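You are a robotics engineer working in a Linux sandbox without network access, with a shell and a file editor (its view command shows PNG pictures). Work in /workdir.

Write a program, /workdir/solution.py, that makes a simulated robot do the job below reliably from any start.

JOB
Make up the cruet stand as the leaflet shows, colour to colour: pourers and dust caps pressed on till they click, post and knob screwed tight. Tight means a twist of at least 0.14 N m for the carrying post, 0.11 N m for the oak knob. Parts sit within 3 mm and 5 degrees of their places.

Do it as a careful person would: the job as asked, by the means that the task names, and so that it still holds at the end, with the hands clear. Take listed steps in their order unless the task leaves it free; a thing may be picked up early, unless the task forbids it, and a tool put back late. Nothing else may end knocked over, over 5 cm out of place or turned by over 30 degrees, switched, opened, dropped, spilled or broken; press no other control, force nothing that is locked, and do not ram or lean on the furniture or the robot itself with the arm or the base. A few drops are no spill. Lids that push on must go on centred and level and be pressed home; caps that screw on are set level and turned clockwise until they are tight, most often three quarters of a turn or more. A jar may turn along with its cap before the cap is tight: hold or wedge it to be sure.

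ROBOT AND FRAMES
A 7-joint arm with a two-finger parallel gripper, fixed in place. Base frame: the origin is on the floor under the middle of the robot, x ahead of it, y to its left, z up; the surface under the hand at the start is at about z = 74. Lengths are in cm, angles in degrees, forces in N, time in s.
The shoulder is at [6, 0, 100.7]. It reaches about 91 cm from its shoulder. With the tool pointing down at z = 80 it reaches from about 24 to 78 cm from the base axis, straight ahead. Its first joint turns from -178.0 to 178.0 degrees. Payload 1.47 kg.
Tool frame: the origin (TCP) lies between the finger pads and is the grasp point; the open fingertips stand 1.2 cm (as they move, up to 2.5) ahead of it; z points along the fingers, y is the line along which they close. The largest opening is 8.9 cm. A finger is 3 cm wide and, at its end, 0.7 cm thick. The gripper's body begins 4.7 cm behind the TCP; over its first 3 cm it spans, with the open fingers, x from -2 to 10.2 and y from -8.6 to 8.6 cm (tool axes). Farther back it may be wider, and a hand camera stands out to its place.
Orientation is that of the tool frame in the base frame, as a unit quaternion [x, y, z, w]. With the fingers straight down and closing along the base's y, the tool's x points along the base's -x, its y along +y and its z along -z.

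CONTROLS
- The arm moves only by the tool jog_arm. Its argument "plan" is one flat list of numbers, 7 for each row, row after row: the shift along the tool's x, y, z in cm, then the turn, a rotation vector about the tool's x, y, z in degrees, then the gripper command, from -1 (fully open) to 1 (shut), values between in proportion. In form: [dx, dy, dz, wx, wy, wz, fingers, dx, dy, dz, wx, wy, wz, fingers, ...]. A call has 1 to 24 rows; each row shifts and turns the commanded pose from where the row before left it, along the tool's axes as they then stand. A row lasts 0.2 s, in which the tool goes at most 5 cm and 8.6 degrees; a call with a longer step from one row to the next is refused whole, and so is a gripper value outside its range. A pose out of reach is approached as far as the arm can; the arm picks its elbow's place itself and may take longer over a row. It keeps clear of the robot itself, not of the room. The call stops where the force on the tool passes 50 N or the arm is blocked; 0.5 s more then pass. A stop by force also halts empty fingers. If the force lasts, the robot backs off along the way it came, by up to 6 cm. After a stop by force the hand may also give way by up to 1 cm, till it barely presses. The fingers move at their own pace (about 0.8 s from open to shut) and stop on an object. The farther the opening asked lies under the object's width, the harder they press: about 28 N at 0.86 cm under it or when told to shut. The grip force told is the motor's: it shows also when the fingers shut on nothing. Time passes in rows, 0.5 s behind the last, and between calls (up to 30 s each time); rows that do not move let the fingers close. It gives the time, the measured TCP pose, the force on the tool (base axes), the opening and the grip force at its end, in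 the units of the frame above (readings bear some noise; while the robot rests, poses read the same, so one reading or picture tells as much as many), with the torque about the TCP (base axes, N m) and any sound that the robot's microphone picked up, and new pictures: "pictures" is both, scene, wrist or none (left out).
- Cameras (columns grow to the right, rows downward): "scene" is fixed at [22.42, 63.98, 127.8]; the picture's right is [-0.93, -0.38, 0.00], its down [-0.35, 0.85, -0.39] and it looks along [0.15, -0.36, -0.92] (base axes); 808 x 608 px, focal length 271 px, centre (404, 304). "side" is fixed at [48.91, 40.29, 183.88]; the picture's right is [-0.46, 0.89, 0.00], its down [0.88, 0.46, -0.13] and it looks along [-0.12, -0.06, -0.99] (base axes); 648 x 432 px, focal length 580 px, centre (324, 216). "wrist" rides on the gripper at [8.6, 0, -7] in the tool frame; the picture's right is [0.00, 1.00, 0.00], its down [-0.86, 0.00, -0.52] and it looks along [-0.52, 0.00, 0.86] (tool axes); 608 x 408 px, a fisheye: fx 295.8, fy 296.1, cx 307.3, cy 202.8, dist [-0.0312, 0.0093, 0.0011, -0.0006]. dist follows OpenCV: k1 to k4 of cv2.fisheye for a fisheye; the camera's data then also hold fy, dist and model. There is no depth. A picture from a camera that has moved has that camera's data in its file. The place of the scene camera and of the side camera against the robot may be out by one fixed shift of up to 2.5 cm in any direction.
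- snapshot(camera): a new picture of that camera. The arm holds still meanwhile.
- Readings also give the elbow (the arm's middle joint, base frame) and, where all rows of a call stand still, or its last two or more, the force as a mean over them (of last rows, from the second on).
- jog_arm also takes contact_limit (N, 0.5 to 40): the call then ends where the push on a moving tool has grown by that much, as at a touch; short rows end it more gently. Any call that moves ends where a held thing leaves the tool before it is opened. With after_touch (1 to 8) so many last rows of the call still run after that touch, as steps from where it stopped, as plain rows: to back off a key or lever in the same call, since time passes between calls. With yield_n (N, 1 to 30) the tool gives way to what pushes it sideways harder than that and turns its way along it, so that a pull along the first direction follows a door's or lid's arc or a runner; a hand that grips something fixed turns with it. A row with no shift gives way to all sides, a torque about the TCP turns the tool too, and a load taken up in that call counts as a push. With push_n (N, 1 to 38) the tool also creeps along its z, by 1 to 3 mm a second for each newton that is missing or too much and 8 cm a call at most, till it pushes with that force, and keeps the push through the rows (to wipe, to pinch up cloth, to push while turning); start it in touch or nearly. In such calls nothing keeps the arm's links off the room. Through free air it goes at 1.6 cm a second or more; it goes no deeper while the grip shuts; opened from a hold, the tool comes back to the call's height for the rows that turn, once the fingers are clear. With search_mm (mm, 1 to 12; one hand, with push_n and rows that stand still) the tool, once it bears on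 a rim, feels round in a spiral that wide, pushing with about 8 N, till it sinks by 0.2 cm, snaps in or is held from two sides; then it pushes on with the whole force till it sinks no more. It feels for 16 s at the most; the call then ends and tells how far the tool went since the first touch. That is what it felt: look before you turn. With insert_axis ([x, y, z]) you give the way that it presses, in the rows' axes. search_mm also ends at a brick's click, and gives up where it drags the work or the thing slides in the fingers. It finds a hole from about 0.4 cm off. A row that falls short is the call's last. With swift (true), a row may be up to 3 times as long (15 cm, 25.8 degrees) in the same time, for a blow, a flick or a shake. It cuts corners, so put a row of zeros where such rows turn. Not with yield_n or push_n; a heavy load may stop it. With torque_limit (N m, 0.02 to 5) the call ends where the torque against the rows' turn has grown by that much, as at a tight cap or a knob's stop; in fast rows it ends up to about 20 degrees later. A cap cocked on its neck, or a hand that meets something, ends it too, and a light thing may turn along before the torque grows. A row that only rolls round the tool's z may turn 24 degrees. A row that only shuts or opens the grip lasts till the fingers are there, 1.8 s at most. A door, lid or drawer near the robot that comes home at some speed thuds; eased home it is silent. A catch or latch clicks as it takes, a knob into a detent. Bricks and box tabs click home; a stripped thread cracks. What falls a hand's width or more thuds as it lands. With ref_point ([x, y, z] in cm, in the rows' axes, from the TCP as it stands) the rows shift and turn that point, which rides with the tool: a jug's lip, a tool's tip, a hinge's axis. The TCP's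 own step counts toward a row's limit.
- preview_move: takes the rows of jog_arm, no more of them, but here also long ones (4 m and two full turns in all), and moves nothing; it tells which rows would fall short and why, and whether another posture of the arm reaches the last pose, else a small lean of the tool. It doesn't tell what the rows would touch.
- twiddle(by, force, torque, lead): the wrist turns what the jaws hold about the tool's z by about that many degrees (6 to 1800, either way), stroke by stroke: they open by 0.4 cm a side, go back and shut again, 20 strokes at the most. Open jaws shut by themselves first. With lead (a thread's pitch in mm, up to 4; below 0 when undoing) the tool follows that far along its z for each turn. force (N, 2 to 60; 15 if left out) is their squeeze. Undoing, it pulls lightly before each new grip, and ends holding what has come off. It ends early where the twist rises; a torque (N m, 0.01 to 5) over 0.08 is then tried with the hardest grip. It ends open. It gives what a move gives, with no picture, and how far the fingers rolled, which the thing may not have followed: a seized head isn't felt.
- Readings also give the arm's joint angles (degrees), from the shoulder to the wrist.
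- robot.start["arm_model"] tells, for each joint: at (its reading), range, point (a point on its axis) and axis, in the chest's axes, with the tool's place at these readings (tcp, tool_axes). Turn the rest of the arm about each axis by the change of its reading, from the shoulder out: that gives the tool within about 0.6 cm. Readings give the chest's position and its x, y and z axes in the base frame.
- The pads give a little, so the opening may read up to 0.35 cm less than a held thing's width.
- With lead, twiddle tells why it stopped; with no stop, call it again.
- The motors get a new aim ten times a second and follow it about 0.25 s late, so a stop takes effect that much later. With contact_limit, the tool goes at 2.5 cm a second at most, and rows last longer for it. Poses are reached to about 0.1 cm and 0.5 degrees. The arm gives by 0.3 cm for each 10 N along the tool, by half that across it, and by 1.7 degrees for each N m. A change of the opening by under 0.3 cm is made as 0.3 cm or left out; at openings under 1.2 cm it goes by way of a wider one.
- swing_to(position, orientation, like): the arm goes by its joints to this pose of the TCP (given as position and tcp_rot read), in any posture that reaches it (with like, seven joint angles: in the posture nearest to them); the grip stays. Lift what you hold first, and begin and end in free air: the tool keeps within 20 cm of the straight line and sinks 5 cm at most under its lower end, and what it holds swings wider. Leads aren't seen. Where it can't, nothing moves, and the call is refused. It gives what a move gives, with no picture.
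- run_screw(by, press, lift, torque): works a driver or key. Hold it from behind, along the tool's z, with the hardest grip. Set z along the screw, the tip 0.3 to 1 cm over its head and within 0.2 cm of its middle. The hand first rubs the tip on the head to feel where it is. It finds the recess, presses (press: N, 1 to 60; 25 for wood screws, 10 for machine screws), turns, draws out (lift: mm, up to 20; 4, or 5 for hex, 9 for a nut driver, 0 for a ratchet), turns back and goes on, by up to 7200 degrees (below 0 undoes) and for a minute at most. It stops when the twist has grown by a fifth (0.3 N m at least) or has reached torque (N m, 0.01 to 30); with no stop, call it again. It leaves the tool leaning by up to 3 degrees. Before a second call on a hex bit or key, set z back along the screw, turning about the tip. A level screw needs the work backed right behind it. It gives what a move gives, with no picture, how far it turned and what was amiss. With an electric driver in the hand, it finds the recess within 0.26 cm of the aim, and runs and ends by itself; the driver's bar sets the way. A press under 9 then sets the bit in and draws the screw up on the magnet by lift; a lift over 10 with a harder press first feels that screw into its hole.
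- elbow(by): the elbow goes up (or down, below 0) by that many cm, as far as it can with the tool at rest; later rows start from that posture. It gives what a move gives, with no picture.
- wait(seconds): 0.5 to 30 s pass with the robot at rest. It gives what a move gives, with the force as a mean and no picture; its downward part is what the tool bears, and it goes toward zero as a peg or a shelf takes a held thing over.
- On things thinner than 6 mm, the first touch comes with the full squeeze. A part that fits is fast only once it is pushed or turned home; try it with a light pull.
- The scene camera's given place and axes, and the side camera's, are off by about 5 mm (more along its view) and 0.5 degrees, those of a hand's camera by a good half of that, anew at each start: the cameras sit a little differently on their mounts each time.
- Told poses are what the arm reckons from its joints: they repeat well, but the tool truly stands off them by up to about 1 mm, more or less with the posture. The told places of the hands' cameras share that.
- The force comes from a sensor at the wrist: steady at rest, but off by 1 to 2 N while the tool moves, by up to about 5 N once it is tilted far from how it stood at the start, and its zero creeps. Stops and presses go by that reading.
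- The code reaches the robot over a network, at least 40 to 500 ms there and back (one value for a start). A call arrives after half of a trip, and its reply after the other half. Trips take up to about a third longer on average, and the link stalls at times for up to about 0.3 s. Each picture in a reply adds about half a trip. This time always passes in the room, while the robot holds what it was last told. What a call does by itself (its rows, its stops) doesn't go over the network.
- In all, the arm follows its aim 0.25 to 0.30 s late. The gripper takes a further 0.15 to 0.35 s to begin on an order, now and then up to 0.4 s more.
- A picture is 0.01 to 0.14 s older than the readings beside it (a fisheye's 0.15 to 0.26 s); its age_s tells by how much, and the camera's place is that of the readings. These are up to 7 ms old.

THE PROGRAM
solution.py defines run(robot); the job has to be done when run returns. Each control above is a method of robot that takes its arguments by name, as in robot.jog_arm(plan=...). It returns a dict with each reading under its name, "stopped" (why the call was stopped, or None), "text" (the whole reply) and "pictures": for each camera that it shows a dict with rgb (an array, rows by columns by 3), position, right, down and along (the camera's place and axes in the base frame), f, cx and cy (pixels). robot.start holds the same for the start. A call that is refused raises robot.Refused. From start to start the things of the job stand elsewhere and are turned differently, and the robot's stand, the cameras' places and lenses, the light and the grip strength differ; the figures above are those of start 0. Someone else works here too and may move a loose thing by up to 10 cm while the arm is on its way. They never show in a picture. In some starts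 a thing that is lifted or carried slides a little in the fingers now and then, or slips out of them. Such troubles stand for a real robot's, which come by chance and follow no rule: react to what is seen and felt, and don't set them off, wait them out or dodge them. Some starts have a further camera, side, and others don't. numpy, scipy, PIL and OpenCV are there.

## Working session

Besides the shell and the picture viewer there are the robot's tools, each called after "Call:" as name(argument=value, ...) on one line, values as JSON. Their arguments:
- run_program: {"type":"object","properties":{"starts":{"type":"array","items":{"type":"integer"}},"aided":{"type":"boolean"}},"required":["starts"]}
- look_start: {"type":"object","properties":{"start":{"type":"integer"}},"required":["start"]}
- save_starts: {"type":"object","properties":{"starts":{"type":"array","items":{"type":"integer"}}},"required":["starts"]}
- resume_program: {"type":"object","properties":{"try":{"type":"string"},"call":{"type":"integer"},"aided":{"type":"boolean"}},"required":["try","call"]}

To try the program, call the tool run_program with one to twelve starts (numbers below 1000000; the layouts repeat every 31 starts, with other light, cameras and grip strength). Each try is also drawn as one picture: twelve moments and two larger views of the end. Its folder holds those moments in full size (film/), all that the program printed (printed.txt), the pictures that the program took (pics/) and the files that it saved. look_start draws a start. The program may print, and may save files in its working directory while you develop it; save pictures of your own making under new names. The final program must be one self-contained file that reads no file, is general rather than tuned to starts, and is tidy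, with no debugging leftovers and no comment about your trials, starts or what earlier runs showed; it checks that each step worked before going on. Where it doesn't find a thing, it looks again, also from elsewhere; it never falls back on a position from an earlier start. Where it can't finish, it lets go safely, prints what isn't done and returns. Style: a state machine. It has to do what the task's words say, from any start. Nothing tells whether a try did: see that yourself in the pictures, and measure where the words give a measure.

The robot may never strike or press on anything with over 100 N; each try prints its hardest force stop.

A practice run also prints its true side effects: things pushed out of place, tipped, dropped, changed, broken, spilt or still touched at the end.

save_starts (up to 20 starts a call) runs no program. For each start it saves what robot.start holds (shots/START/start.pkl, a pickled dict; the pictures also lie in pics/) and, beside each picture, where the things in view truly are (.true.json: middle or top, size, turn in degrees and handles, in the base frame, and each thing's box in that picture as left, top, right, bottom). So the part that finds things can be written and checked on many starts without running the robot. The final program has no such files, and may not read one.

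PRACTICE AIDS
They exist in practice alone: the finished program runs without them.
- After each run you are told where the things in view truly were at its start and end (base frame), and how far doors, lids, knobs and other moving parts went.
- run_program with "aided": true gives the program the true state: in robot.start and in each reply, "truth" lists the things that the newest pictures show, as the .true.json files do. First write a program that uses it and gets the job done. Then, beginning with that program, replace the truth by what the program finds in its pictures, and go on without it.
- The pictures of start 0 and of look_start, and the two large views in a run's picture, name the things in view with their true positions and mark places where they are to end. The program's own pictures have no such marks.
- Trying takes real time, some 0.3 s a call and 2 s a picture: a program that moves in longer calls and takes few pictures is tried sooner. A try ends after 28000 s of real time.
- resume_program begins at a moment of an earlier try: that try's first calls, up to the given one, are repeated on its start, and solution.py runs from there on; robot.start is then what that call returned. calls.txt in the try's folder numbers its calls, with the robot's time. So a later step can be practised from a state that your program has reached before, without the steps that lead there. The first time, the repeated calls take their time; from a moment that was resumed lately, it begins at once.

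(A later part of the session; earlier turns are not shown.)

```bash
cd /workdir && cat src/a_head.py src/b_vision.py src/c_parts.py
```

```text
"""Makes up the cruet stand in the leaflet's order: post, cruets, collars, pourers, dust caps, knob.

The job is a state machine (class Job). After survey, each part goes through

    choose -> approach -> take -> carry -> insert -> (press or screw) -> check

Where a step doesn't work out, search, inspect, drag, park, push and slipped lead back into
that round. finish lets go of what is held and takes the hand clear.
"""
import itertools
import math
from collections import Counter
from contextlib import suppress
from dataclasses import dataclass, replace

import cv2
import numpy as np
from scipy.ndimage import center_of_mass
from scipy.spatial.transform import Rotation

# Lengths are in cm, angles in degrees unless a name says otherwise.
TABLE = 74.0
UP = np.array([0.0, 0.0, 1.0])
COLOURS = ("blue", "red", "yellow", "green")


class Trouble(Exception):
    """The job can't go on."""


class Stuck(Trouble):
    """The arm didn't get to a pose."""


class Slipped(Exception):
    """The part is no longer in the fingers as it was taken."""


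def unit(v):
    return v / np.maximum(np.linalg.norm(v, axis=-1, keepdims=True), 1e-9)


def wrap(angle):
    """The same angle between -180 and 180."""
    return (angle + 180.0) % 360.0 - 180.0


def heading(angle):
    """The level direction that has this bearing."""
    return np.array([math.cos(math.radians(angle)), math.sin(math.radians(angle)), 0.0])


def bearing(v):
    """The angle of a direction from the x axis, as seen from above."""
    return math.degrees(math.atan2(v[1], v[0]))


def turn(vector):
    """The rotation matrix of a rotation vector in degrees."""
    return cv2.Rodrigues(np.radians(np.asarray(vector, float)))[0]


def tipped(tilt, yaw):
    """The axes of something that is tilted from upright towards a bearing."""
    return turn(tilt * heading(yaw + 90))


def at_height(point, z):
    return np.array([point[0], point[1], z], float)


def gap(a, b):
    """The distance between two points as seen from above."""
    return math.hypot(a[0] - b[0], a[1] - b[1])


# ---------------------------------------------------------------- pictures

# Hue at which a tint begins, is full, begins to fade and ends; least saturation.
TINTS = {
    "red": ((-24, -14, 11, 19), 0.38),
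    "wood": ((12, 21, 35, 40), 0.26),
    "yellow": ((30, 35, 56, 66), 0.38),
    "green": ((66, 82, 135, 155), 0.24),
    "blue": ((190, 205, 240, 255), 0.28),
}


class View:
    """A picture of the hand camera, balanced so that the table is white."""

    def __init__(self, picture, fix=np.zeros(6)):
        self.told_axes = np.array([picture[k] for k in ("right", "down", "along")], float).T
        self.told_origin = np.array(picture["position"], float)
        self.focal = np.array([picture["f"], picture.get("fy", picture["f"])], float)
        self.centre = np.array([picture["cx"], picture["cy"]], float)
        self.dist = picture.get("dist") if picture.get("model") == "fisheye" else None
        self.correct(fix)
        rgb = np.asarray(picture["rgb"], np.float32)[..., :3]
        some = rgb[::4, ::4].reshape(-1, 3)
        high, low = some.max(1), some.min(1)
        pale = some[(high > 90) & (high < 252) & (high - low < 0.27 * high)]
        if len(pale) > 200:
            white = np.median(pale[pale.max(1) >= np.percentile(pale.max(1), 30)], axis=0)
        else:
            white = np.full(3, 200, np.float32)
        self.rgb = cv2.GaussianBlur(rgb / white, (0, 0), 0.6)
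        hue, self.saturation, self.value = cv2.split(cv2.cvtColor(self.rgb, cv2.COLOR_RGB2HSV))
        self.hue = (hue + 60) % 360 - 60
        self.maps = {}

    def correct(self, fix):
        """Applies the camera's shift and turn on its mount."""
        self.origin = self.told_origin + self.told_axes @ fix[:3]
        self.axes = self.told_axes @ turn(fix[3:])

    def _bend(self, angle):
        k, s = self.dist, angle * angle
        return 1 + s * (k[0] + s * (k[1] + s * (k[2] + s * k[3])))

    def project(self, points):
        d = (points - self.origin) @ self.axes
        if self.dist is None:
            return self.centre + self.focal * d[..., :2] / np.maximum(d[..., 2:], 1e-3)
        off = np.maximum(np.hypot(d[..., :1], d[..., 1:2]), 1e-9)
        angle = np.minimum(np.arctan2(off, d[..., 2:]), 1.7)
        return self.centre + self.focal * d[..., :2] * angle * self._bend(angle) / off

    def ray(self, pixels):
        flat = (np.asarray(pixels, float) - self.centre) / self.focal
        if self.dist is None:
            return unit(np.concatenate([flat, np.ones_like(flat[..., :1])], -1)) @ self.axes.T
        angle = bent = np.linalg.norm(flat, axis=-1, keepdims=True)
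        for _ in range(5):
            angle = bent / self._bend(angle)
        return np.concatenate([unit(flat) * np.sin(angle), np.cos(angle)], -1) @ self.axes.T

    def hit(self, pixels, z):
        """Where the pixels' rays meet the level z; far away for rays that don't."""
        d = self.ray(pixels)
        return self.origin + d * (self.origin[2] - z) / np.maximum(-d[..., 2:], 1e-3)

    def scale(self, point):
        """Pixels for each cm at a point."""
        return self.focal[0] / np.linalg.norm(point - self.origin)

    def tint(self, name):
        """The saturation of the pixels that have this hue."""
        if name not in self.maps:
            a, b, c, d = TINTS[name][0]
            window = np.clip(np.minimum((self.hue - a) / (b - a), (d - self.hue) / (d - c)), 0, 1)
            self.maps[name] = self.saturation * window * np.clip((self.value - 0.08) / 0.08, 0, 1)
        return self.maps[name]

    def edges(self, points, along, blur):
        """From 1, where an edge runs through a point in the direction along, to -1 where one runs across."""
        # Directions in the picture are complex numbers; squared, they are alike for both sides of an edge.
        if "grain" not in self.maps:
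            red, _, blue = cv2.split(np.log(self.rgb + 0.15))
            slopes = np.array([cv2.Sobel(s, -1, 1, 0) + 1j * cv2.Sobel(s, -1, 0, 1) for s in (blue, 2 * (red - blue))])
            grain = -np.sum(slopes ** 2, 0) / (np.sum(abs(slopes) ** 2, 0) + 0.15)
            self.maps["grain"] = np.dstack([grain.real, grain.imag])
        grain = cv2.GaussianBlur(self.maps["grain"], (0, 0), np.clip(blur * self.scale(points[0, 0]), 0.7, 6))
        pixels = self.project(points)
        ways = unit(self.project(points + 0.01 * along) - pixels) @ [1, -1j]
        return np.real(np.nan_to_num(self.read(grain, pixels)) @ [1, 1j] * ways ** 2)

    @staticmethod
    def read(image, pixels):
        """Values at an array of pixels with two leading axes; NaN outside the picture."""
        pixels = pixels.astype(np.float32)
        return cv2.remap(image, pixels[..., 0], pixels[..., 1], cv2.INTER_LINEAR, borderValue=(math.nan,) * 3)


class Shape:
    """A round part, by its profile of (radius, height) corners, anticlockwise.

    A profile of two corners is a painted band on a larger body.
    """

    def __init__(self, *profile, count=48):
        self.profile = np.array(profile, float)
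        self.painted = len(profile) == 2
        self.middle = self.profile[:, 1].mean()
        self.radius = self.profile[:, 0].max()
        self.around = np.linspace(-math.pi, math.pi, count, endpoint=False)

    def _covered(self, marks, eye):
        """Which marks have the solid itself before or behind them."""
        angle, r, z = marks[:, :3].T
        points = np.stack([r * np.cos(angle), r * np.sin(angle), z], 1)[:, None]
        sight = points + np.arange(-3, 3, 0.2)[:, None] * unit(points - eye)
        radius = np.interp(sight[..., 2], self.profile[:, 1], self.profile[:, 0], 0, 0)
        return np.any(np.hypot(sight[..., 0], sight[..., 1]) < radius - 0.12, 1)

    def outline(self, eye):
        """Points of the outline seen from eye, with their tangents and outward directions."""
        distance, towards = math.hypot(eye[0], eye[1]), math.atan2(eye[1], eye[0])
        corners, marks = self.profile, []
        steps = np.roll(corners, -1, 0) - corners
        along = unit(steps)
        normal = along[:, ::-1] * [1, -1]
        offset = normal[:, 1] * (eye[2] - corners[:, 1]) - normal[:, 0] * corners[:, 0]
        facing = normal[:, :1] * distance * np.cos(self.around) + offset[:, None] > 0
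        for i, (r, z) in enumerate(corners):
            if self.painted:
                rim, out = facing[0], -along[i]
            else:
                rim, out = facing[i] != facing[i - 1], normal[i] + normal[i - 1]
            if r > 0 and (self.painted or np.dot(along[i], normal[i - 1]) < 0):
                marks += [(a, r, z, 1, 0, 0, *out) for a in self.around[rim]]
            if abs(offset[i]) < abs(normal[i, 0]) * distance and not (self.painted and i) and normal[i, 0] > 0:
                edge = math.acos(-offset[i] / (normal[i, 0] * distance))
                length = np.linalg.norm(steps[i]) * math.sin(math.atan2(distance, abs(eye[2] - z)))
                count = round(length / self.radius * len(self.around) / (2 * math.pi))
                for share, a in itertools.product((np.arange(count) + 0.5) / max(count, 1), (edge, -edge)):
                    marks.append((a, *(corners[i] + share * steps[i]), 0, *along[i], *normal[i]))
        m = np.array(marks).reshape(-1, 8)
        if corners[0, 0] == 0:
            m = m[~self._covered(m, np.array([distance, 0, eye[2]]))]
        c, s = np.cos(m[:, 0] + towards), np.sin(m[:, 0] + towards)
        return (np.stack([m[:, 1] * c, m[:, 1] * s, m[:, 2]], 1),
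                np.stack([m[:, 4] * c - m[:, 3] * s, m[:, 4] * s + m[:, 3] * c, m[:, 5]], 1),
                np.stack([m[:, 6] * c, m[:, 6] * s, m[:, 7]], 1))


def find_edges(view, shape, tint, origin, axes, reach):
    """Looks across a shape's outline for where its tint ends.

    Gives the outline's points (in the shape's frame), their normals in the picture,
    the edges found, and for each whether it is a true edge.
    """
    points, tangents, outward = shape.outline((view.origin - origin) @ axes)
    if not len(points):
        return points, np.zeros((0, 2)), np.zeros((0, 2)), np.zeros(0, bool)
    nudged = np.stack([points, points + 0.01 * tangents, points + 0.01 * outward])
    pixels, ahead, beyond = view.project(nudged @ axes.T + origin)
    normals = unit((ahead - pixels)[:, ::-1] * [1, -1])
    normals *= np.where(np.sum(normals * (beyond - pixels), 1) < 0, -1, 1)[:, None]

    def across(image, offsets):
        return view.read(image, pixels[:, None] + offsets[..., None] * normals[:, None])

    offsets = np.arange(-reach - 1, reach + 1.1, 0.5)
    values = across(view.tint(tint), offsets)
    fall = np.nan_to_num(values[:, :-4] - values[:, 4:])
    best = np.argmax(fall * np.exp(-0.5 * (offsets[2:-2] / (1.3 * reach)) ** 2), 1)
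    rows, least = np.arange(len(points)), TINTS[tint][1]
    true = (fall[rows, best] > 0.3 * least) & (values[rows, best] > 0.8 * least)
    # The tint tells which edge it is; the plain colours tell where it lies.
    near = offsets[best + 2, None] + np.arange(-2.5, 3.1, 0.5)
    colours = np.nan_to_num(across(view.rgb, near))
    change = colours[:, 3:] - colours[:, :-3]
    steep = np.einsum("nkc,nc->nk", change, colours[:, 9] - colours[:, 2])
    weight = np.maximum(steep - 0.6 * steep.max(1, keepdims=True), 1e-9)
    shift = np.sum(weight * (near[:, :-3] + 0.75), 1) / weight.sum(1)
    return points, normals, pixels + shift[:, None] * normals, true


def settle(scene, start, spread, reaches=(6, 3, 2)):
    """Fits parameters so that the outlines of scene(parameters) lie on the edges in the pictures.

    scene gives a list of (view, shape, tint, origin, axes); spread tells how far each parameter
    may be from its start. Returns the parameters and, for each outline, the share that was found.
    """
    start, spread = np.array(start, float), np.array(spread, float)
    values, free = start.copy(), np.flatnonzero(spread)

    def misses(trial):
        return [np.sum((view.project(e[0] @ axes.T + origin) - e[2]) * e[1], 1)
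                for (view, _, _, origin, axes), e in zip(scene(trial), edges)]

    for reach in reaches:
        edges = [find_edges(*item, reach) for item in scene(values)]
        true = np.concatenate([e[3] for e in edges])
        miss = np.concatenate(misses(values))
        slope = np.stack([(np.concatenate(misses(values + 0.01 * np.eye(len(values))[i])) - miss) / 0.01
                          for i in free], 1) * spread[free]
        step, drift = np.zeros(len(free)), ((values - start)[free] / spread[free])
        for width in np.geomspace(reach, max(0.5, reach / 5), 5):
            weight = 0.5 * true / (1 + ((miss + slope @ step) / width) ** 2) ** 2
            step = -np.linalg.solve(slope.T * weight @ slope + np.eye(len(free)), slope.T * weight @ miss + drift)
        values[free] += step * spread[free]
    found = [np.sum(e[3] * np.exp(-(m / 1.2) ** 2)) / max(len(m), 1) for m, e in zip(misses(values), edges)]
    return values, np.array(found)


# ---------------------------------------------------------------- the parts

BASE_TOP = TABLE + 2.9
WELLS = {"blue": (4.7, -4.7, 0), "red": (-4.7, -4.7, 0), "yellow": (4.7, 4.7, 0), "green": (-4.7, 4.7, 0)}
RING = Shape((3.39, 0), (2.84, 0))
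LEVEL = np.eye(3)
LEAFLET_SLOPE = math.tan(math.radians(30))


@dataclass(frozen=True)
class Kind:
    """A sort of part. Heights are of its foot, or counted up from its foot."""

    name: str
    rest: float            # where it waits
    entry: float           # where it first meets the stand
    seat: float            # where it ends
    hold: float            # the fingertips when it is gripped upright
    waist: float           # the middle of what is gripped
    width: float           # between the fingers
    body: tuple            # cylinders (radius, top) that cover it
    shape: Shape = None    # its coloured or wooden piece, as far as it shows when it waits
    area: tuple = None     # least and most of that piece that a camera sees, in cm2
    likeness: float = 0    # least share of that piece's outline to believe in it
    whole: Shape = None    # all of that piece
    tilts: tuple = (0,)    # at which it comes to rest after a fall
    torque: float = 0      # N m to screw it home
    lead: float = 0        # of its thread, in mm
    turns: float = 0       # that its thread takes
    clicks: bool = False

    @property
    def length(self):
        return self.body[-1][1]

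    @property
    def balls(self):
        """Balls (height, radius) along its axis that cover it."""
        bottoms = [0] + [top for _, top in self.body]
        return [(height, radius) for (radius, top), bottom in zip(self.body, bottoms)
                for height in np.linspace(min(bottom + radius, top), top, math.ceil((top - bottom) / 2) + 1)]

    def foot_height(self, tilt):
        """Of its foot over what it rests on at this tilt."""
        lying = self.body[0][0] - self.waist * math.cos(math.radians(tilt))
        return {0: 0, 180: self.length}.get(abs(tilt), lying)


POST = Kind("post", rest=74.5, entry=78.2, seat=76.8, hold=16.5, waist=17.7, width=2.27,
            body=((1.2, 19.0), (0.3, 20.4)), likeness=0.33, tilts=(0, 88.3), torque=0.2, lead=1.0, turns=4)
CRUET = Kind("cruet", rest=TABLE, entry=76.9, seat=75.2, hold=11.7, waist=12.7, width=2.27,
             body=((2.45, 11.0), (1.3, 13.8)), shape=Shape((2.41, 4.0), (2.42, 7.87)), area=(2, 70), likeness=0.45,
             tilts=(0, 90))
COLLAR = Kind("collar", rest=TABLE, entry=89.0, seat=86.4, hold=0.05, waist=0.6, width=3.94, body=((2.0, 1.1),),
              shape=Shape((1.27, 0.1), (1.97, 0.15), (2.02, 1.1), (1.25, 1.1)), area=(4, 16), likeness=0.6)
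POURER = Kind("pourer", rest=75.4, entry=89.0, seat=87.2, hold=1.8, waist=2.35, width=2.6,
              body=((1.3, 3.3), (0.45, 7.2)), shape=Shape((0, 2.0), (1.28, 2.0), (1.28, 2.85), (0, 2.85)),
              area=(0.8, 9), likeness=0.35, tilts=(0, 90), clicks=True,
              whole=Shape((0, 0), (0.72, 0), (0.87, 0.4), (0.87, 1.8), (1.28, 1.81), (1.28, 2.85), (0, 2.85)))
CAP = Kind("cap", rest=TABLE, entry=94.4, seat=93.0, hold=0.5, waist=0.9, width=1.47, body=((0.75, 1.8),),
           shape=Shape((0, 0), (0.71, 0), (0.74, 1.62), (0.55, 1.82), (0, 1.82), count=32),
           area=(1.1, 4.5), likeness=0.65, tilts=(0, 90, 180), clicks=True)
KNOB = Kind("knob", rest=TABLE, entry=97.2, seat=96.0, hold=1.4, waist=2.87, width=3.82, body=((1.9, 4.33),),
            shape=Shape((0, 0), (1.08, 0), (1.08, 1.4), (1.69, 2.03), (1.92, 2.87), (1.72, 3.78), (0.96, 4.12),
                        (0, 4.33)),
            area=(7, 19), likeness=0.6, tilts=(0, 71, 180), torque=0.16, lead=0.7, turns=6)
# Marks with a weight for whether the post has an edge there: lengthwise (height, offset), and round its top (radius).
POST_SIDES = np.array([(height, side * offset, weight / 23) for heights, offset, weight in (
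    (np.linspace(0.6, 16, 7), 0.6, 1), (np.linspace(0.6, 16, 7), 1.2, -0.4), ((17.3, 18, 18.8), 1.1, 1.5),
    ((17.3, 18, 18.8), 1.7, -0.7), ((0,), 0.3, -1), ((16.9, 19.2), 0.85, -1), ((-1, 21), 0.6, -0.7))
    for height in heights for side in (1, -1)])
POST_RIMS = ((0.3, 0.4), (0.65, -0.4), (1.05, 0.8), (1.5, -0.65))
RACK = {"red": 0.0, "green": 4.5, "blue": 9.0, "yellow": 13.5, None: 18.8}


@dataclass(eq=False)
class Part:
    """One part; its colour is that of the well it belongs to."""

    kind: Kind
    colour: str = None
    foot: np.ndarray = None
    tilt: float = 0.0
    yaw: float = 0.0       # the bearing towards which it is tilted
    astray: bool = False   # it was dropped or put down, and may rest any way round
    fitted: bool = False

    def __str__(self):
        return f"{self.kind.name} ({self.colour})" if self.colour else self.kind.name

    @property
    def tint(self):
        return "wood" if self.kind in (COLLAR, KNOB) else self.colour

    @property
    def shape(self):
        return self.kind.whole if self.astray and self.kind.whole else self.kind.shape

    @property
    def lies(self):
        return 45 < abs(self.tilt) < 135

    @property
    def racked(self):
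        return self.kind.rest > TABLE and not self.astray

    @property
    def raised(self):
        """Whether it rests in the rack or on the stand rather than on the table."""
        return self.foot[2] - self.kind.foot_height(self.tilt) > TABLE + 0.3

    @property
    def lift(self):
        """How far it has to rise to be clear."""
        return 3.3 if self.raised else 2.0

    @property
    def up(self):
        return tipped(self.tilt, self.yaw)[:, 2]

    @property
    def waist(self):
        return self.foot + self.kind.waist * self.up

    def at(self, foot, tilt=0.0, yaw=0.0):
        """The same part, thought of as being there."""
        return replace(self, foot=foot, tilt=tilt, yaw=yaw)

    def adopt(self, other):
        self.foot, self.tilt, self.yaw = other.foot, other.tilt, other.yaw

    def item(self, view):
        """Its outline in a view, as settle takes it."""
        return view, self.shape, self.tint, self.foot, tipped(self.tilt, self.yaw)

    def blocks(self):
        """The obstacles that cover it."""
        if not self.tilt:
            return [block(self.foot, radius, self.foot[2] + top) for radius, top in self.kind.body]
        centres = [(self.foot + height * self.up, radius) for height, radius in self.kind.balls]
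        return [block(centre, radius, centre[2] + radius) for centre, radius in centres]


def plan_grid(x, y, z):
    """A grid of points at the level z."""
    return np.stack([*np.meshgrid(x, y, indexing="ij"), np.full((len(x), len(y)), z)], -1)


def spot_base(view):
    """Looks for the four coloured rings; gives x, y and turn of the base, or None."""
    grid = plan_grid(np.arange(-60, 90, 0.4), np.arange(-75, 90, 0.4), BASE_TOP)
    pixels = view.project(grid)
    radius = np.hypot(*np.mgrid[-13:14, -13:14]) * 0.4
    ring, beside = abs(radius - 3.1) < 0.45, (abs(radius - 3.1) > 0.9) & (radius < 5.2)
    kernel = np.float32(ring / ring.sum() - beside / beside.sum())
    likeness = {}
    for colour in COLOURS:
        tinted = np.clip(np.nan_to_num(view.read(view.tint(colour), pixels)) / TINTS[colour][1] * 2 - 0.7, 0, 1)
        likeness[colour] = np.clip(cv2.dilate(cv2.filter2D(tinted, -1, kernel), np.ones((3, 3))), 0, None) ** 0.5
    best, found = 0.47, None
    for yaw in range(-180, 180, 5):
        score = sum(np.roll(likeness[c], -np.round(turn(yaw * UP) @ WELLS[c] / 0.4).astype(int)[:2], (0, 1))
                    for c in COLOURS) / 4
        if score.max() > best:
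            best, found = score.max(), np.array([*grid[np.unravel_index(score.argmax(), score.shape)][:2], yaw])
    return found


def rings(view, base):
    """The outlines of the base's coloured rings in a view, as settle takes them."""
    return [(view, RING, c, at_height(base, BASE_TOP) + turn(base[2] * UP) @ WELLS[c], LEVEL) for c in COLOURS]


def calibrate(views, base):
    """Finds the base and how the camera sits on its mount, from several views of the rings."""
    def scene(values):
        for view in views:
            view.correct(values[3:])
        return [item for view in views for item in rings(view, values[:3])]

    values, found = settle(scene, [*base, 0, 0, 0, 0, 0, 0], [1, 1, 3, 0.3, 0.3, 0.6, 0.3, 0.3, 0.3], (9, 6, 4, 2, 2))
    return values[:3], values[3:], found


def shows_right_end(cap, view):
    """From 1, where the end of a cap that faces the camera is open or shut as it should be, to -1."""
    axes = tipped(cap.tilt, cap.yaw)
    facing = unit(view.origin - cap.waist) @ axes[:, 2]
    ring = np.array([heading(angle) for angle in range(0, 360, 45)])
    points = cap.foot + (np.array([0.15 * ring, 0.6 * ring]) + (facing > 0) * cap.kind.length * UP) @ axes.T
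    middle, rim = view.read(view.value, view.project(points)).mean(1)
    shut = np.clip(np.nan_to_num(middle / max(rim, 0.01), nan=0.75) / 0.2 - 3.75, -1, 1)
    return shut * np.clip(3 * facing, -1, 1)


def shows_neck(cruet, view):
    """From 1, where the pale green neck of a cruet is where it should be, to 0."""
    points = cruet.waist + np.linspace(-0.6, 0.6, 5)[None, :, None] * cruet.up
    red, green, _ = np.nan_to_num(view.read(view.rgb, view.project(points))).mean((0, 1))
    return np.clip((green - red) / 0.06, 0, 1)


def locate(guess, views, spread=0.5, rise=0.0):
    """Fits a part near where it is thought to be; gives it as seen, and the share of its outline in each view."""
    def posed(p):
        return guess.at(p[:3] - guess.kind.waist * tipped(guess.tilt, p[3])[:, 2], guess.tilt, p[3])

    reach = min(max(spread * max(view.scale(guess.foot) for view in views), 3), 10)
    values, found = settle(lambda p: [*map(posed(p).item, views)], [*guess.waist, guess.yaw],
                           [spread, spread, rise, 15 * guess.lies], (reach, 0.6 * reach, 2))
    seen = posed(values)
    if seen.kind is CAP and seen.astray:
        found *= [0.85 + 0.2 * shows_right_end(seen, view) for view in views]
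    if seen.kind is CRUET and seen.lies:
        found *= [0.6 + 0.6 * shows_neck(seen, view) for view in views]
    return seen, found


def agreement(part, views):
    """How well the two best views show a part here, though each may see it a little aside."""
    fits = [locate(part, [view], 0.2) for view in views]
    return np.mean(sorted(found[0] * math.exp(-gap(seen.waist, part.waist) ** 2) for seen, found in fits)[-2:])


def blobs(part, view):
    """The middle and the area, in pixels, of each patch that has this part's tint."""
    tint = view.tint(part.tint)
    count, labels, boxes, _ = cv2.connectedComponentsWithStats(np.uint8(tint > TINTS[part.tint][1]))
    for label in range(1, count):
        left, top, width, height, area = boxes[label]
        if 12 <= area <= 25000:
            window = np.s_[top:top + height, left:left + width]
            patch = labels[window] == label
            if part.astray or not part.shape.painted:
                yield np.array(center_of_mass(patch))[::-1] + (left, top), area
            if part.shape.painted:
                purest = np.maximum(patch * tint[window] - 0.8 * np.percentile(tint[window][patch], 95), 0)
                yield np.array(center_of_mass(purest))[::-1] + (left, top), area


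def spot(part, view, plausible):
    """All ways in which the picture seems to show this part, as pairs of the part seen and how well it fits."""
    kind, shape, sightings = part.kind, part.shape, []
    stances = list(itertools.product((TABLE, BASE_TOP), kind.tilts)) if part.astray else [(kind.rest, 0)]
    for (pixel, area), (floor, tilt) in itertools.product(blobs(part, view), stances):
        middle = view.hit(pixel, floor + kind.foot_height(tilt) + shape.middle * math.cos(math.radians(tilt)))
        if shape.painted and not tilt:
            middle = middle + 0.8 * shape.radius * unit(at_height(middle - view.origin, 0))
        if kind.area[0] < area / view.scale(middle) ** 2 < kind.area[1] and plausible(middle, floor):
            guesses = [part.at(middle - shape.middle * tipped(tilt, yaw)[:, 2], tilt, yaw)
                       for yaw in range(0, 360, 30 if 0 < tilt < 180 else 360)]
            fits = [locate(guess, [view], 0.5 * shape.radius) for guess in guesses]
            sightings += sorted(((seen, found[0]) for seen, found in fits), key=lambda fit: fit[1])[-2:]
    return sightings


def shows_post(view, feet, ups, blur):
    """How well a picture shows the post in each of these poses, which are all upright or all lying."""
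    axes = np.stack([ups, unit(np.cross(ups, feet - view.origin))], 1)
    sides = view.edges(feet[:, None] + POST_SIDES[:, :2] @ axes, ups[:, None], blur) @ POST_SIDES[:, 2]
    if ups[0, 2] < 1:
        return sides
    tops, ring = feet[:, None] + 19.2 * UP, np.array([heading(angle) for angle in range(0, 360, 30)])
    return sides / 2 + sum(weight * view.edges(tops + radius * ring, np.cross(UP, ring), blur / 2).mean(1)
                           for radius, weight in POST_RIMS)


def spot_leaflet(views, base):
    """Finds the leaning leaflet by the layout of its print; gives its foot's middle and its bearing."""
    def patches(*boxes):
        return np.array([(aside + a * wide, height + b * high) for aside, height, wide, high in boxes
                         for a in (-1, 0, 1) for b in (-1, 0, 1)])

    printed = patches((-10, 4.5, 2.7, 2.4), (-10, 4.5, 1.5, 1.5), (10, 4, 1.7, 0.9),
                      (15.3, 19.3, 2.5, 0.8), (-5, 19.3, 1.7, 1))
    blank = patches(*[(aside, 4.4, 2.6, 2.3) for aside in (-16.8, -3.3, 3.4, 16.8)], (-15, 12, 3, 2))
    aside, height = np.vstack([printed, blank]).T
    weights = np.concatenate([np.full(len(printed), 1.0), np.full(len(blank), -1.0)])
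    inks = [cv2.GaussianBlur(np.clip((0.65 - view.rgb.min(2)) / 0.25, 0, 1) - 0.5, (0, 0), 2) for view in views]
    best = np.array([bearing(base), 26.0, 0.0])
    for spans, steps in (((60, 19, 32), (4, 1.5, 1.5)), ((4, 2, 2), (1, 0.4, 0.4))):
        angles, depths, shifts = (middle + np.arange(-span, span + 0.1, step)
                                  for middle, span, step in zip(best, spans, steps))
        trials, scores = np.array(list(itertools.product(depths, shifts))), []
        for angle in angles:
            out, left = heading(angle), heading(angle + 90)
            sheet = aside[:, None] * left + height[:, None] * (UP + LEAFLET_SLOPE * out)
            points = at_height(base, TABLE) + (trials @ [out, left])[:, None] + sheet
            inked = sum(np.nan_to_num(view.read(ink, view.project(points))) for view, ink in zip(views, inks))
            scores.append(inked @ weights)
        i, j = np.unravel_index(np.argmax(scores), np.shape(scores))
        best = np.array([angles[i], *trials[j]])
    return at_height(base, TABLE) + best[1:] @ [heading(best[0]), heading(best[0] + 90)], best[0]
```

```bash
cd /workdir && cat src/d_room.py src/e_table.py
```

```text
# ---------------------------------------------------------------- room to move in
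# A pose is (x, y, z, twist, pitch). At twist 0 the camera is on the side away from the
# shoulder; pitch tips the fingers towards the camera's side.

SHOULDER = np.array([6.0, 0.0, 100.7])
UPPER_ARM, FOREARM, STRETCH, FOLD = 29.8, 35.1, 63.9, 17.0
LEAST_PITCH, MOST_PITCH = -41, 71
MAST, MAST_RADIUS = np.array([-10.5, 16.5]), 3.0
MAST_AZIMUTH = 105     # further left, the forearm passes the robot's mast only with the elbow swung right
OPEN = 8.88
FINGERTIP = 2.5        # ahead of the TCP, with the fingers nearly shut
MARGIN = 0.4           # the least room in which to take or fit a part
CAMERA = np.array([8.6, 0.0, -7.0])


def azimuth(points):
    """The bearing of points from the shoulder."""
    points = np.asarray(points, float)
    return np.degrees(np.arctan2(points[..., 1] - SHOULDER[1], points[..., 0] - SHOULDER[0]))


def pose_at(point, twist=0.0, pitch=0.0):
    return np.array([*point[:3], twist, pitch], float)


def raised(pose, by):
    return pose + [0, 0, by, 0, 0]


def shifted(poses, by):
    """The poses moved along the table, with the hand turned as before."""
    moved = poses + [*by, 0, 0]
    moved[..., 3] += azimuth(moved) - azimuth(poses)
    return moved


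def tool_axes(poses):
    """The tool's x, y and z, as columns, at each pose."""
    yaw, pitch = np.radians(azimuth(poses) - poses[..., 3]), np.radians(poses[..., 4:5])
    level = np.stack([np.cos(yaw), np.sin(yaw), 0 * yaw], -1)
    return np.stack([level * np.cos(pitch) + UP * np.sin(pitch), np.cross(-UP, level),
                     level * np.sin(pitch) - UP * np.cos(pitch)], -1)


def between(a, b, step):
    """Poses from a (left out) to b, at most step cm and 8 degrees apart."""
    angle = abs(b[3] - a[3]) + abs(b[4] - a[4]) + 1.3 * abs(wrap(azimuth(b) - azimuth(a)))
    count = max(1, math.ceil(np.linalg.norm(b[:3] - a[:3]) / step), math.ceil(angle / 8.0))
    return a + np.outer(np.arange(1, count + 1) / count, b - a)


def hand_balls(width):
    """Balls (x, y, z, radius) in the tool's frame that cover the hand."""
    half = width / 2
    tip = math.sqrt(5.7 ** 2 - (half - 0.8) ** 2) - 3.18
    balls = [(9.2, 0, -7.6, 2.4), (6.3, 0, -10.5, 1.5), (0, 0, -10.5, 3.8), (0, 0, -14.5, 4.6),
             (-4.5, 0, -14.5, 3.0), (0, 0, -20, 4.8), (0, 0, -25, 5.0)]
    for s in (1, -1):
        balls += [(0, 1.8 * s, -6.9, 2.3), (0, s * (half + 2.4), -5.6, 2.0), (0, s * (half / 2 + 3.6), -9, 1.8),
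                  (0, s * (half + 1.0), tip - 3.6, 1.6), (0, s * (half + 0.45), tip - 0.5, 0.55)]
        balls += [(x, s * (half + 0.45), tip - back, 0.55) for x in (-1, 1) for back in (0.5, 1.7)]
    return np.array(balls, float)


def block(centre, radius, top, half=(0, 0), yaw=0):
    """An obstacle: an upright cylinder, or a box with half sides."""
    return (centre[0], centre[1], radius, top, *half, math.cos(math.radians(yaw)), math.sin(math.radians(yaw)))


def distance(blocks, points):
    """From each point to the nearest block."""
    x, y, radius, top, half_x, half_y, c, s = np.array(blocks, np.float32).reshape(-1, 8).T
    points = points.astype(np.float32)
    dx, dy = points[..., :1] - x, points[..., 1:2] - y
    u, v = np.maximum(abs(dx * c + dy * s) - half_x, 0), np.maximum(abs(dy * c - dx * s) - half_y, 0)
    aside, above = np.maximum(np.sqrt(u * u + v * v) - radius, 0), np.maximum(points[..., 2:] - top, 0)
    return np.sqrt(np.min(aside * aside + above * above, -1, initial=1e4))


class Space:
    """Tells how much room the arm has, with its opening and its load, and finds ways."""

    def __init__(self, blocks, walls, width, load=()):
        self.blocks, self.walls = np.array(blocks), walls
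        self.hand = hand_balls(width)
        self.load = np.array(load, float).reshape(-1, 4)

    def room(self, poses):
        """The least clearance at each pose; negative where the pose is out of reach."""
        axes, tcp = tool_axes(poses), poses[:, :3]
        along, out = axes[:, :, 2], at_height(-SHOULDER, 0) + tcp * [1, 1, 0]
        wrist = tcp - 24.7 * along - 7.6 * unit(out - along * np.sum(out * along, 1, keepdims=True))
        span = np.linalg.norm(wrist - SHOULDER, axis=1, keepdims=True)
        line = (wrist - SHOULDER) / span
        part = (span ** 2 + UPPER_ARM ** 2 - FOREARM ** 2) / (2 * span)
        rise = np.sqrt(np.maximum(UPPER_ARM ** 2 - part ** 2, 0))
        elbow = SHOULDER + part * line + rise * unit(UP - line * line[:, 2:])
        balls = np.vstack([self.hand, self.load])
        centres = np.concatenate([tcp[:, None] + balls[:, :3] @ axes.transpose(0, 2, 1),
                                  wrist[:, None] + np.linspace(0, 0.84, 7)[:, None] * (elbow - wrist)[:, None]], 1)
        radii = np.concatenate([balls[:, 3], [6.0] + [5.2] * 6])
        things = np.minimum(distance(self.blocks, centres), self.walls(centres)) - radii
        table = (centres[..., 2] - radii - TABLE)[:, radii > 1]
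        mast = (np.linalg.norm(centres[..., :2] - MAST, axis=2) - MAST_RADIUS - radii)[:, :len(balls) + 1]
        reach = np.column_stack([STRETCH - span, span - FOLD, np.linalg.norm(out, axis=1) - 20,
                                 poses[:, 4] - LEAST_PITCH, MOST_PITCH - poses[:, 4]])
        return np.hstack([things, table, mast, MARGIN + 4 * reach]).min(1)

    def way(self, start, goal, height_cost=0.0, margin=2.0):
        """The corners of a way from start to goal that keeps this margin, except near its ends; or None.

        Where there is no room at its beginning, it first leads straight up.
        """
        lifts = np.array([raised(start, by) for by in range(9)])
        start = lifts[np.minimum(self.room(lifts), 0).argmax()]
        ends = np.array([start, goal])
        tight = np.maximum(self.room(ends), -2)

        def clear(pairs):
            runs = [between(a, b, 2.0) for a, b in pairs]
            poses = np.vstack(runs)
            from_ends = np.linalg.norm(poses[:, None, :3] - ends[:, :3], axis=2)
            need = np.min(tight + 0.04 * margin ** 2 * from_ends, 1, initial=margin)
            spare = self.room(poses) - need
            return np.minimum.reduceat(spare, np.cumsum([0] + [len(r) for r in runs[:-1]])) > -0.15

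        def cost(a, b):
            length = np.linalg.norm(b[..., :3] - a[..., :3], axis=-1) + 0.5 * abs(b[..., 3] - a[..., 3]) / 8
            return length * (1 + height_cost * ((a[..., 2] + b[..., 2]) / 2 - TABLE))

        sides = []
        for end in ends:
            out, left = heading(azimuth(end)), heading(azimuth(end) + 90)
            levels = [z for z in {end[2], *ends[:, 2], end[2] + 3, end[2] + 8, 101, 107, 115} if z >= end[2]]
            corners = [pose_at(at_height(end[:3] + a * out + b * left, z), *end[3:])
                       for a in (0, 7, -7, -16, -27) for b in (0, 10, -10) for z in levels]
            sides.append(np.array(corners)[clear([(end, c) for c in corners])])
        first, last = sides
        order = np.argsort(cost(start, first)[:, None] + cost(first[:, None], last) + cost(last, goal), axis=None)
        for batch in np.array_split(order, len(order) // 25 + 1):
            pairs = [(first[i // len(last)], last[i % len(last)]) for i in batch]
            for pair in itertools.compress(pairs, clear(pairs) if pairs else ()):
                return [start, *pair, goal]
        return None


# ---------------------------------------------------------------- what is on the table

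class Table:
    """Where the base, the rack, the leaflet and the parts are, as last seen."""

    def __init__(self):
        self.base = self.rack = self.leaflet = self.held = None
        self.sides = (0.0, 0.0)
        self.homes, self.first_views = [], []
        self.chance = np.random.default_rng(0)
        self.parts = [Part(POST), *(Part(kind, colour) for kind in (CRUET, COLLAR, POURER, CAP) for colour in COLOURS),
                      Part(KNOB)]

    def of(self, kind, colour=None):
        return next(p for p in self.parts if p.kind is kind and p.colour == colour)

    def waiting(self, *kinds):
        """The parts of these kinds that are neither fitted nor held."""
        return [p for p in self.parts if p.kind in kinds and not p.fitted and p is not self.held]

    def due(self):
        """The kind of part that the leaflet asks for next, or None."""
        return next((p.kind for p in self.parts if not p.fitted), None)

    def column(self, part):
        """The part and all others that belong over the same spot of the base."""
        return [p for p in self.parts if p is part or (p.fitted and p.colour == part.colour)]

    def place_for(self, part):
        """Where the part's foot is to end."""
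        well = turn(self.base[2] * UP) @ WELLS[part.colour] if part.colour else 0
        return at_height(self.base, part.kind.seat) + well

    def at_place(self, part):
        """Whether the part is in or on its place, though it may not be home."""
        place = self.place_for(part)
        return gap(part.foot, place) < 1.5 and part.foot[2] > place[2] - 0.5

    def furniture(self, sunk=0.0):
        """The blocks of the base and the rack."""
        blocks = [block(self.base, 0, BASE_TOP - sunk, (8.7, 8.7), self.base[2])]
        if self.rack is not None:
            blocks.append(block(self.rack + 9.5 * heading(self.rack[2]), 0, 77.1 - sunk, (12.1, 2.8), self.rack[2]))
        return blocks

    def blocks(self, skip=(), sunk=0.0):
        return self.furniture(sunk) + [block for p in self.parts if p.foot is not None and p not in (self.held, *skip)
                                       for block in p.blocks()]

    def walls(self, points):
        """From each point to the leaflet or the wall behind it."""
        foot, angle = self.leaflet
        depth, aside = (points - foot) @ heading(angle), (points - foot) @ heading(angle + 90)
        before = ((points[..., 2] - TABLE) * LEAFLET_SLOPE - depth) / math.hypot(1, LEAFLET_SLOPE)
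        sheet = np.hypot(np.maximum(before, 0), np.maximum(abs(aside) - 21.5, 0))
        return np.minimum(sheet, 18 - depth)

    def bounds(self, points):
        """The same, with the two ends of the work place."""
        aside = (points - self.leaflet[0]) @ heading(self.leaflet[1] + 90)
        return np.min([self.walls(points), aside - self.sides[0], self.sides[1] - aside], 0)

    def clearance(self, points):
        """From each point to all that is in the way."""
        return np.minimum(distance(self.blocks(), points), self.bounds(points))

    def space(self, width, load=(), skip=(), sunk=0.0):
        return Space(self.blocks(skip, sunk), self.bounds, width, load)

    def shows(self, view, point, skip=()):
        """Whether a point is within reach and no known thing hides it."""
        sight = point + np.arange(0, 25, 0.7)[:, None] * unit(view.origin - point)
        return (20 < gap(point, SHOULDER) < 92 and self.walls(sight[:6]).min() > 0
                and distance(self.blocks(skip), sight).min() > 0)

    def free_spots(self):
        """Clear spots, best first. They lie between places where parts stood, and so on the table."""
        spots = np.array([a + share * (b - a) for a, b in itertools.combinations(self.homes, 2)
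                          for share in (0.25, 0.5, 0.75)])
        clear = self.clearance(spots)
        inwards = spots @ heading(self.leaflet[1])
        score = (np.minimum(clear, 12) + np.minimum(inwards - inwards.min(), 12)
                 - 0.3 * abs(np.linalg.norm((spots - SHOULDER)[:, :2], axis=1) - 52))
        chosen = []
        for i in np.argsort(-score):
            if clear[i] > 4 and azimuth(spots[i]) < MAST_AZIMUTH and all(gap(spots[i], s) > 6 for s in chosen):
                chosen.append(spots[i])
        return chosen

    def move_base(self, base):
        """Takes the base's new place and, if it has really moved, that of all that stands on it."""
        moved = gap(base, self.base) > 0.4 or abs(wrap(base[2] - self.base[2])) > 3
        for part in self.parts:
            if part.fitted and moved:
                arm = part.foot - at_height(self.base, 0)
                part.foot = at_height(base, 0) + turn((base[2] - self.base[2]) * UP) @ arm
        self.base = base

    def see_base(self, view):
        """Checks the base's place in a picture; tells whether it was seen."""
        for attempt in range(2):
            guess = spot_base(view) if attempt else self.base
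            if guess is not None:
                reaches = (7, 4, 2) if attempt else (4, 2, 2)
                base, found = settle(lambda p: rings(view, p), guess, [0.5, 0.5, 2], reaches)
                if np.sort(found)[-3:].mean() > 0.3:
                    self.move_base(base)
                    return True
        return False

    def see_rack(self, views):
        """Finds the rack, and so the post, by the row of pourers; tells whether it was seen."""
        inside = [p for p in self.waiting(POURER, POST) if p.racked]
        pourers = [p for p in inside if p.kind is POURER]

        def slotted(part, rack):
            return part.at(at_height(rack + RACK[part.colour] * heading(rack[2]), part.kind.rest))

        def fit(guess):
            rack, found = settle(lambda r: [slotted(p, r).item(view) for p in pourers for view in views],
                                 guess, [0.4, 0.4, 2], (4, 2))
            return np.sort(found.reshape(len(pourers), -1))[:, -2:].mean(), rack

        score, rack = fit(self.rack) if self.rack is not None and pourers else (0, None)
        for view in views if score < POURER.likeness else ():
            row = [(RACK[p.colour], seen.foot) for p in pourers
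                   for seen, found in spot(p, view, lambda point, _: self.shows(view, point, inside)) if found > 0.25]
            for (a, first), (b, second) in itertools.product(row, row):
                if (b > a or len(pourers) == 1) and abs(gap(first, second) - (b - a)) < 0.6:
                    yaw = bearing(second - first) if b > a else self.rack[2]
                    score, rack = max((score, rack), fit(at_height(first - a * heading(yaw), yaw)), key=lambda f: f[0])
            if score > 1.3 * POURER.likeness:
                break
        if score >= POURER.likeness:
            self.rack = rack
            for part in inside:
                part.adopt(slotted(part, rack))
        return score >= POURER.likeness

    def see_part(self, part, views, near=None):
        """Searches the pictures for a loose part, anywhere or near a point; tells whether it was seen."""
        sightings = []
        # From afar, a collar has nearly the outline of the knob.
        doubles = [p.foot for p in self.waiting(COLLAR) if p.foot is not None and part.kind is KNOB]

        def plausible(point, floor):
            return ((near is None or gap(point, near) < 14) and self.shows(view, point, [part])
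                    and all(gap(point, foot) > 3 for foot in doubles)
                    and (floor == TABLE or distance(self.furniture(), at_height(point, TABLE)) == 0)
                    and (part.astray or all(gap(point, seen.foot) > 0.8 for seen, _ in sightings)))

        for view in views:
            for guess, found in spot(part, view, plausible):
                if found > 0.8 * part.kind.likeness:
                    seen, _ = locate(guess, views, 0.3, float(guess.raised))
                    sightings.append((seen, agreement(seen, views)))
        sightings = [(seen, score - 0.01 * max(gap(seen.foot, self.base) - 25, 0)) for seen, score in sightings
                     if score > part.kind.likeness]
        if sightings:
            part.adopt(max(sightings, key=lambda sighting: sighting[1])[0])
        return bool(sightings)

    def refine_post(self, views, middles, ups, blur):
        """Rates poses of the post and varies the best less and less; gives the last score, middle and axis."""
        lying, half = ups[0, 2] < 1, POST.length / 2
        heights, radii = np.array([*((h, 0.65) for h in range(0, 17, 2)), (17, 1.15), (19.2, 1.15)]).T
        while blur > 0.025:
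            posts = middles[:, None] + (heights[:, None] - half) * ups[:, None]
            floors = np.where(distance(self.furniture(), posts * [1, 1, 0]) > 0, TABLE, BASE_TOP) + radii
            sunk = (floors if lying else TABLE) - posts[..., 2]
            middles = middles + np.maximum(sunk.max(1, keepdims=True), 0) * UP
            feet = middles - half * ups
            scores = sum(shows_post(view, feet, ups, blur) for view in views) / max(len(views), 3)
            if lying:
                # Edges that were there at the start belong to other things.
                scores -= np.mean([shows_post(view, feet, ups, blur) for view in self.first_views], 0).clip(0)
            scores *= (self.bounds(middles) > 1) & (np.minimum(middles, feet)[:, 2] < TABLE + 6)
            # Of poses that look alike, it rests in the lowest.
            ranks = np.argsort(0.003 / blur * middles[:, 2] - scores)
            found = scores[ranks[0]], middles[ranks[0]], ups[ranks[0]]
            best = np.resize(ranks[:int(400 * blur)], 1000)
            shifts, slides, swings = self.chance.normal(size=(3, 1000, 3)) * np.linspace(0, blur, 1000)[:, None]
            middles = middles[best] + shifts * [2, 2, 4] + lying * 12 * slides[:, :1] * ups[best]
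            ups = unit(ups[best] + lying * swings * [0.2, 0.2, 0.4])
            blur *= 0.8 if lying else 0.65
        return found

    def see_post(self, post, views, near=None):
        """Searches the pictures for the post, which has no colour, among random poses; tells whether it was seen."""
        middles = self.chance.choice(self.homes if near is None else [at_height(near, TABLE)], 20000)
        middles += self.chance.uniform(-18, 18, middles.shape) * [1, 1, 0]
        lying = self.refine_post(views, middles, unit(self.chance.normal(size=middles.shape) * [1, 1, 0.15]), 0.3)
        turned = self.refine_post(views, lying[1] + np.outer(range(-6, 7), lying[2]), np.tile(-lying[2], (13, 1)), 0.2)
        standing = self.refine_post(views, middles[::2], np.tile(UP, (10000, 1)), 0.3)
        score, middle, up = max(lying, turned, standing, key=lambda found: found[0])
        tilt, yaw = math.degrees(math.acos(up[2])), bearing(up)
        if abs(tilt - POST.tilts[1]) < 2.5 and middle[2] < TABLE + 1.5:
            tilt, middle = POST.tilts[1], at_height(middle, TABLE + 0.95)      # flat on the table
        if score > POST.likeness:
            post.adopt(post.at(middle - POST.length / 2 * tipped(tilt, yaw)[:, 2], tilt, yaw))
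        return score > POST.likeness

    def see_astray(self, part, views, near=None):
        """The same, for a part that may have fallen."""
        known, part.astray = part.astray, True
        seen = bool(views) and (self.see_part if part.shape else self.see_post)(part, views, near)
        part.astray = known or seen
        return seen

    def confirm(self, part, views):
        """Fits a part where it is thought to be; tells whether the pictures show it there."""
        rack_seen = part.racked and self.see_rack(views)
        if not part.shape:
            return rack_seen
        seen, found = locate(part, views, 0.2 if part.racked else 0.4)
        if found.max() > part.kind.likeness:
            part.adopt(seen)
        return found.max() > part.kind.likeness

    def identify(self, views):
        """Finds the parts whose places aren't known, the large ones first."""
        for kind in (CRUET, POURER, POST, COLLAR, KNOB, CAP):
            for part in self.waiting(kind):
                if part.foot is None and part.racked:
                    self.see_rack(views)
                elif part.foot is None:
                    (self.see_part if part.shape else self.see_post)(part, views)

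    def fence(self, margin):
        """Widens the work place to this margin beyond the outermost parts."""
        foot, angle = self.leaflet
        aside = (np.array([SHOULDER] + [p.foot for p in self.parts if p.foot is not None]) - foot) @ heading(angle + 90)
        self.sides = (min(self.sides[0], aside.min() - margin), max(self.sides[1], aside.max() + margin))

    def update(self, view):
        """Follows the parts that stand on the table in a new picture."""
        unseen = []
        for part in self.waiting(CRUET, KNOB, COLLAR, CAP):
            if part.foot is not None and not part.astray:
                seen, found = locate(part, [view])
                if found[0] <= part.kind.likeness:
                    unseen.append(part)
                elif np.linalg.norm(seen.foot - view.origin) < 30 or gap(seen.foot, part.foot) > 0.5:
                    part.adopt(seen)
        for part in unseen:
            self.see_part(part, [view], part.foot)
```

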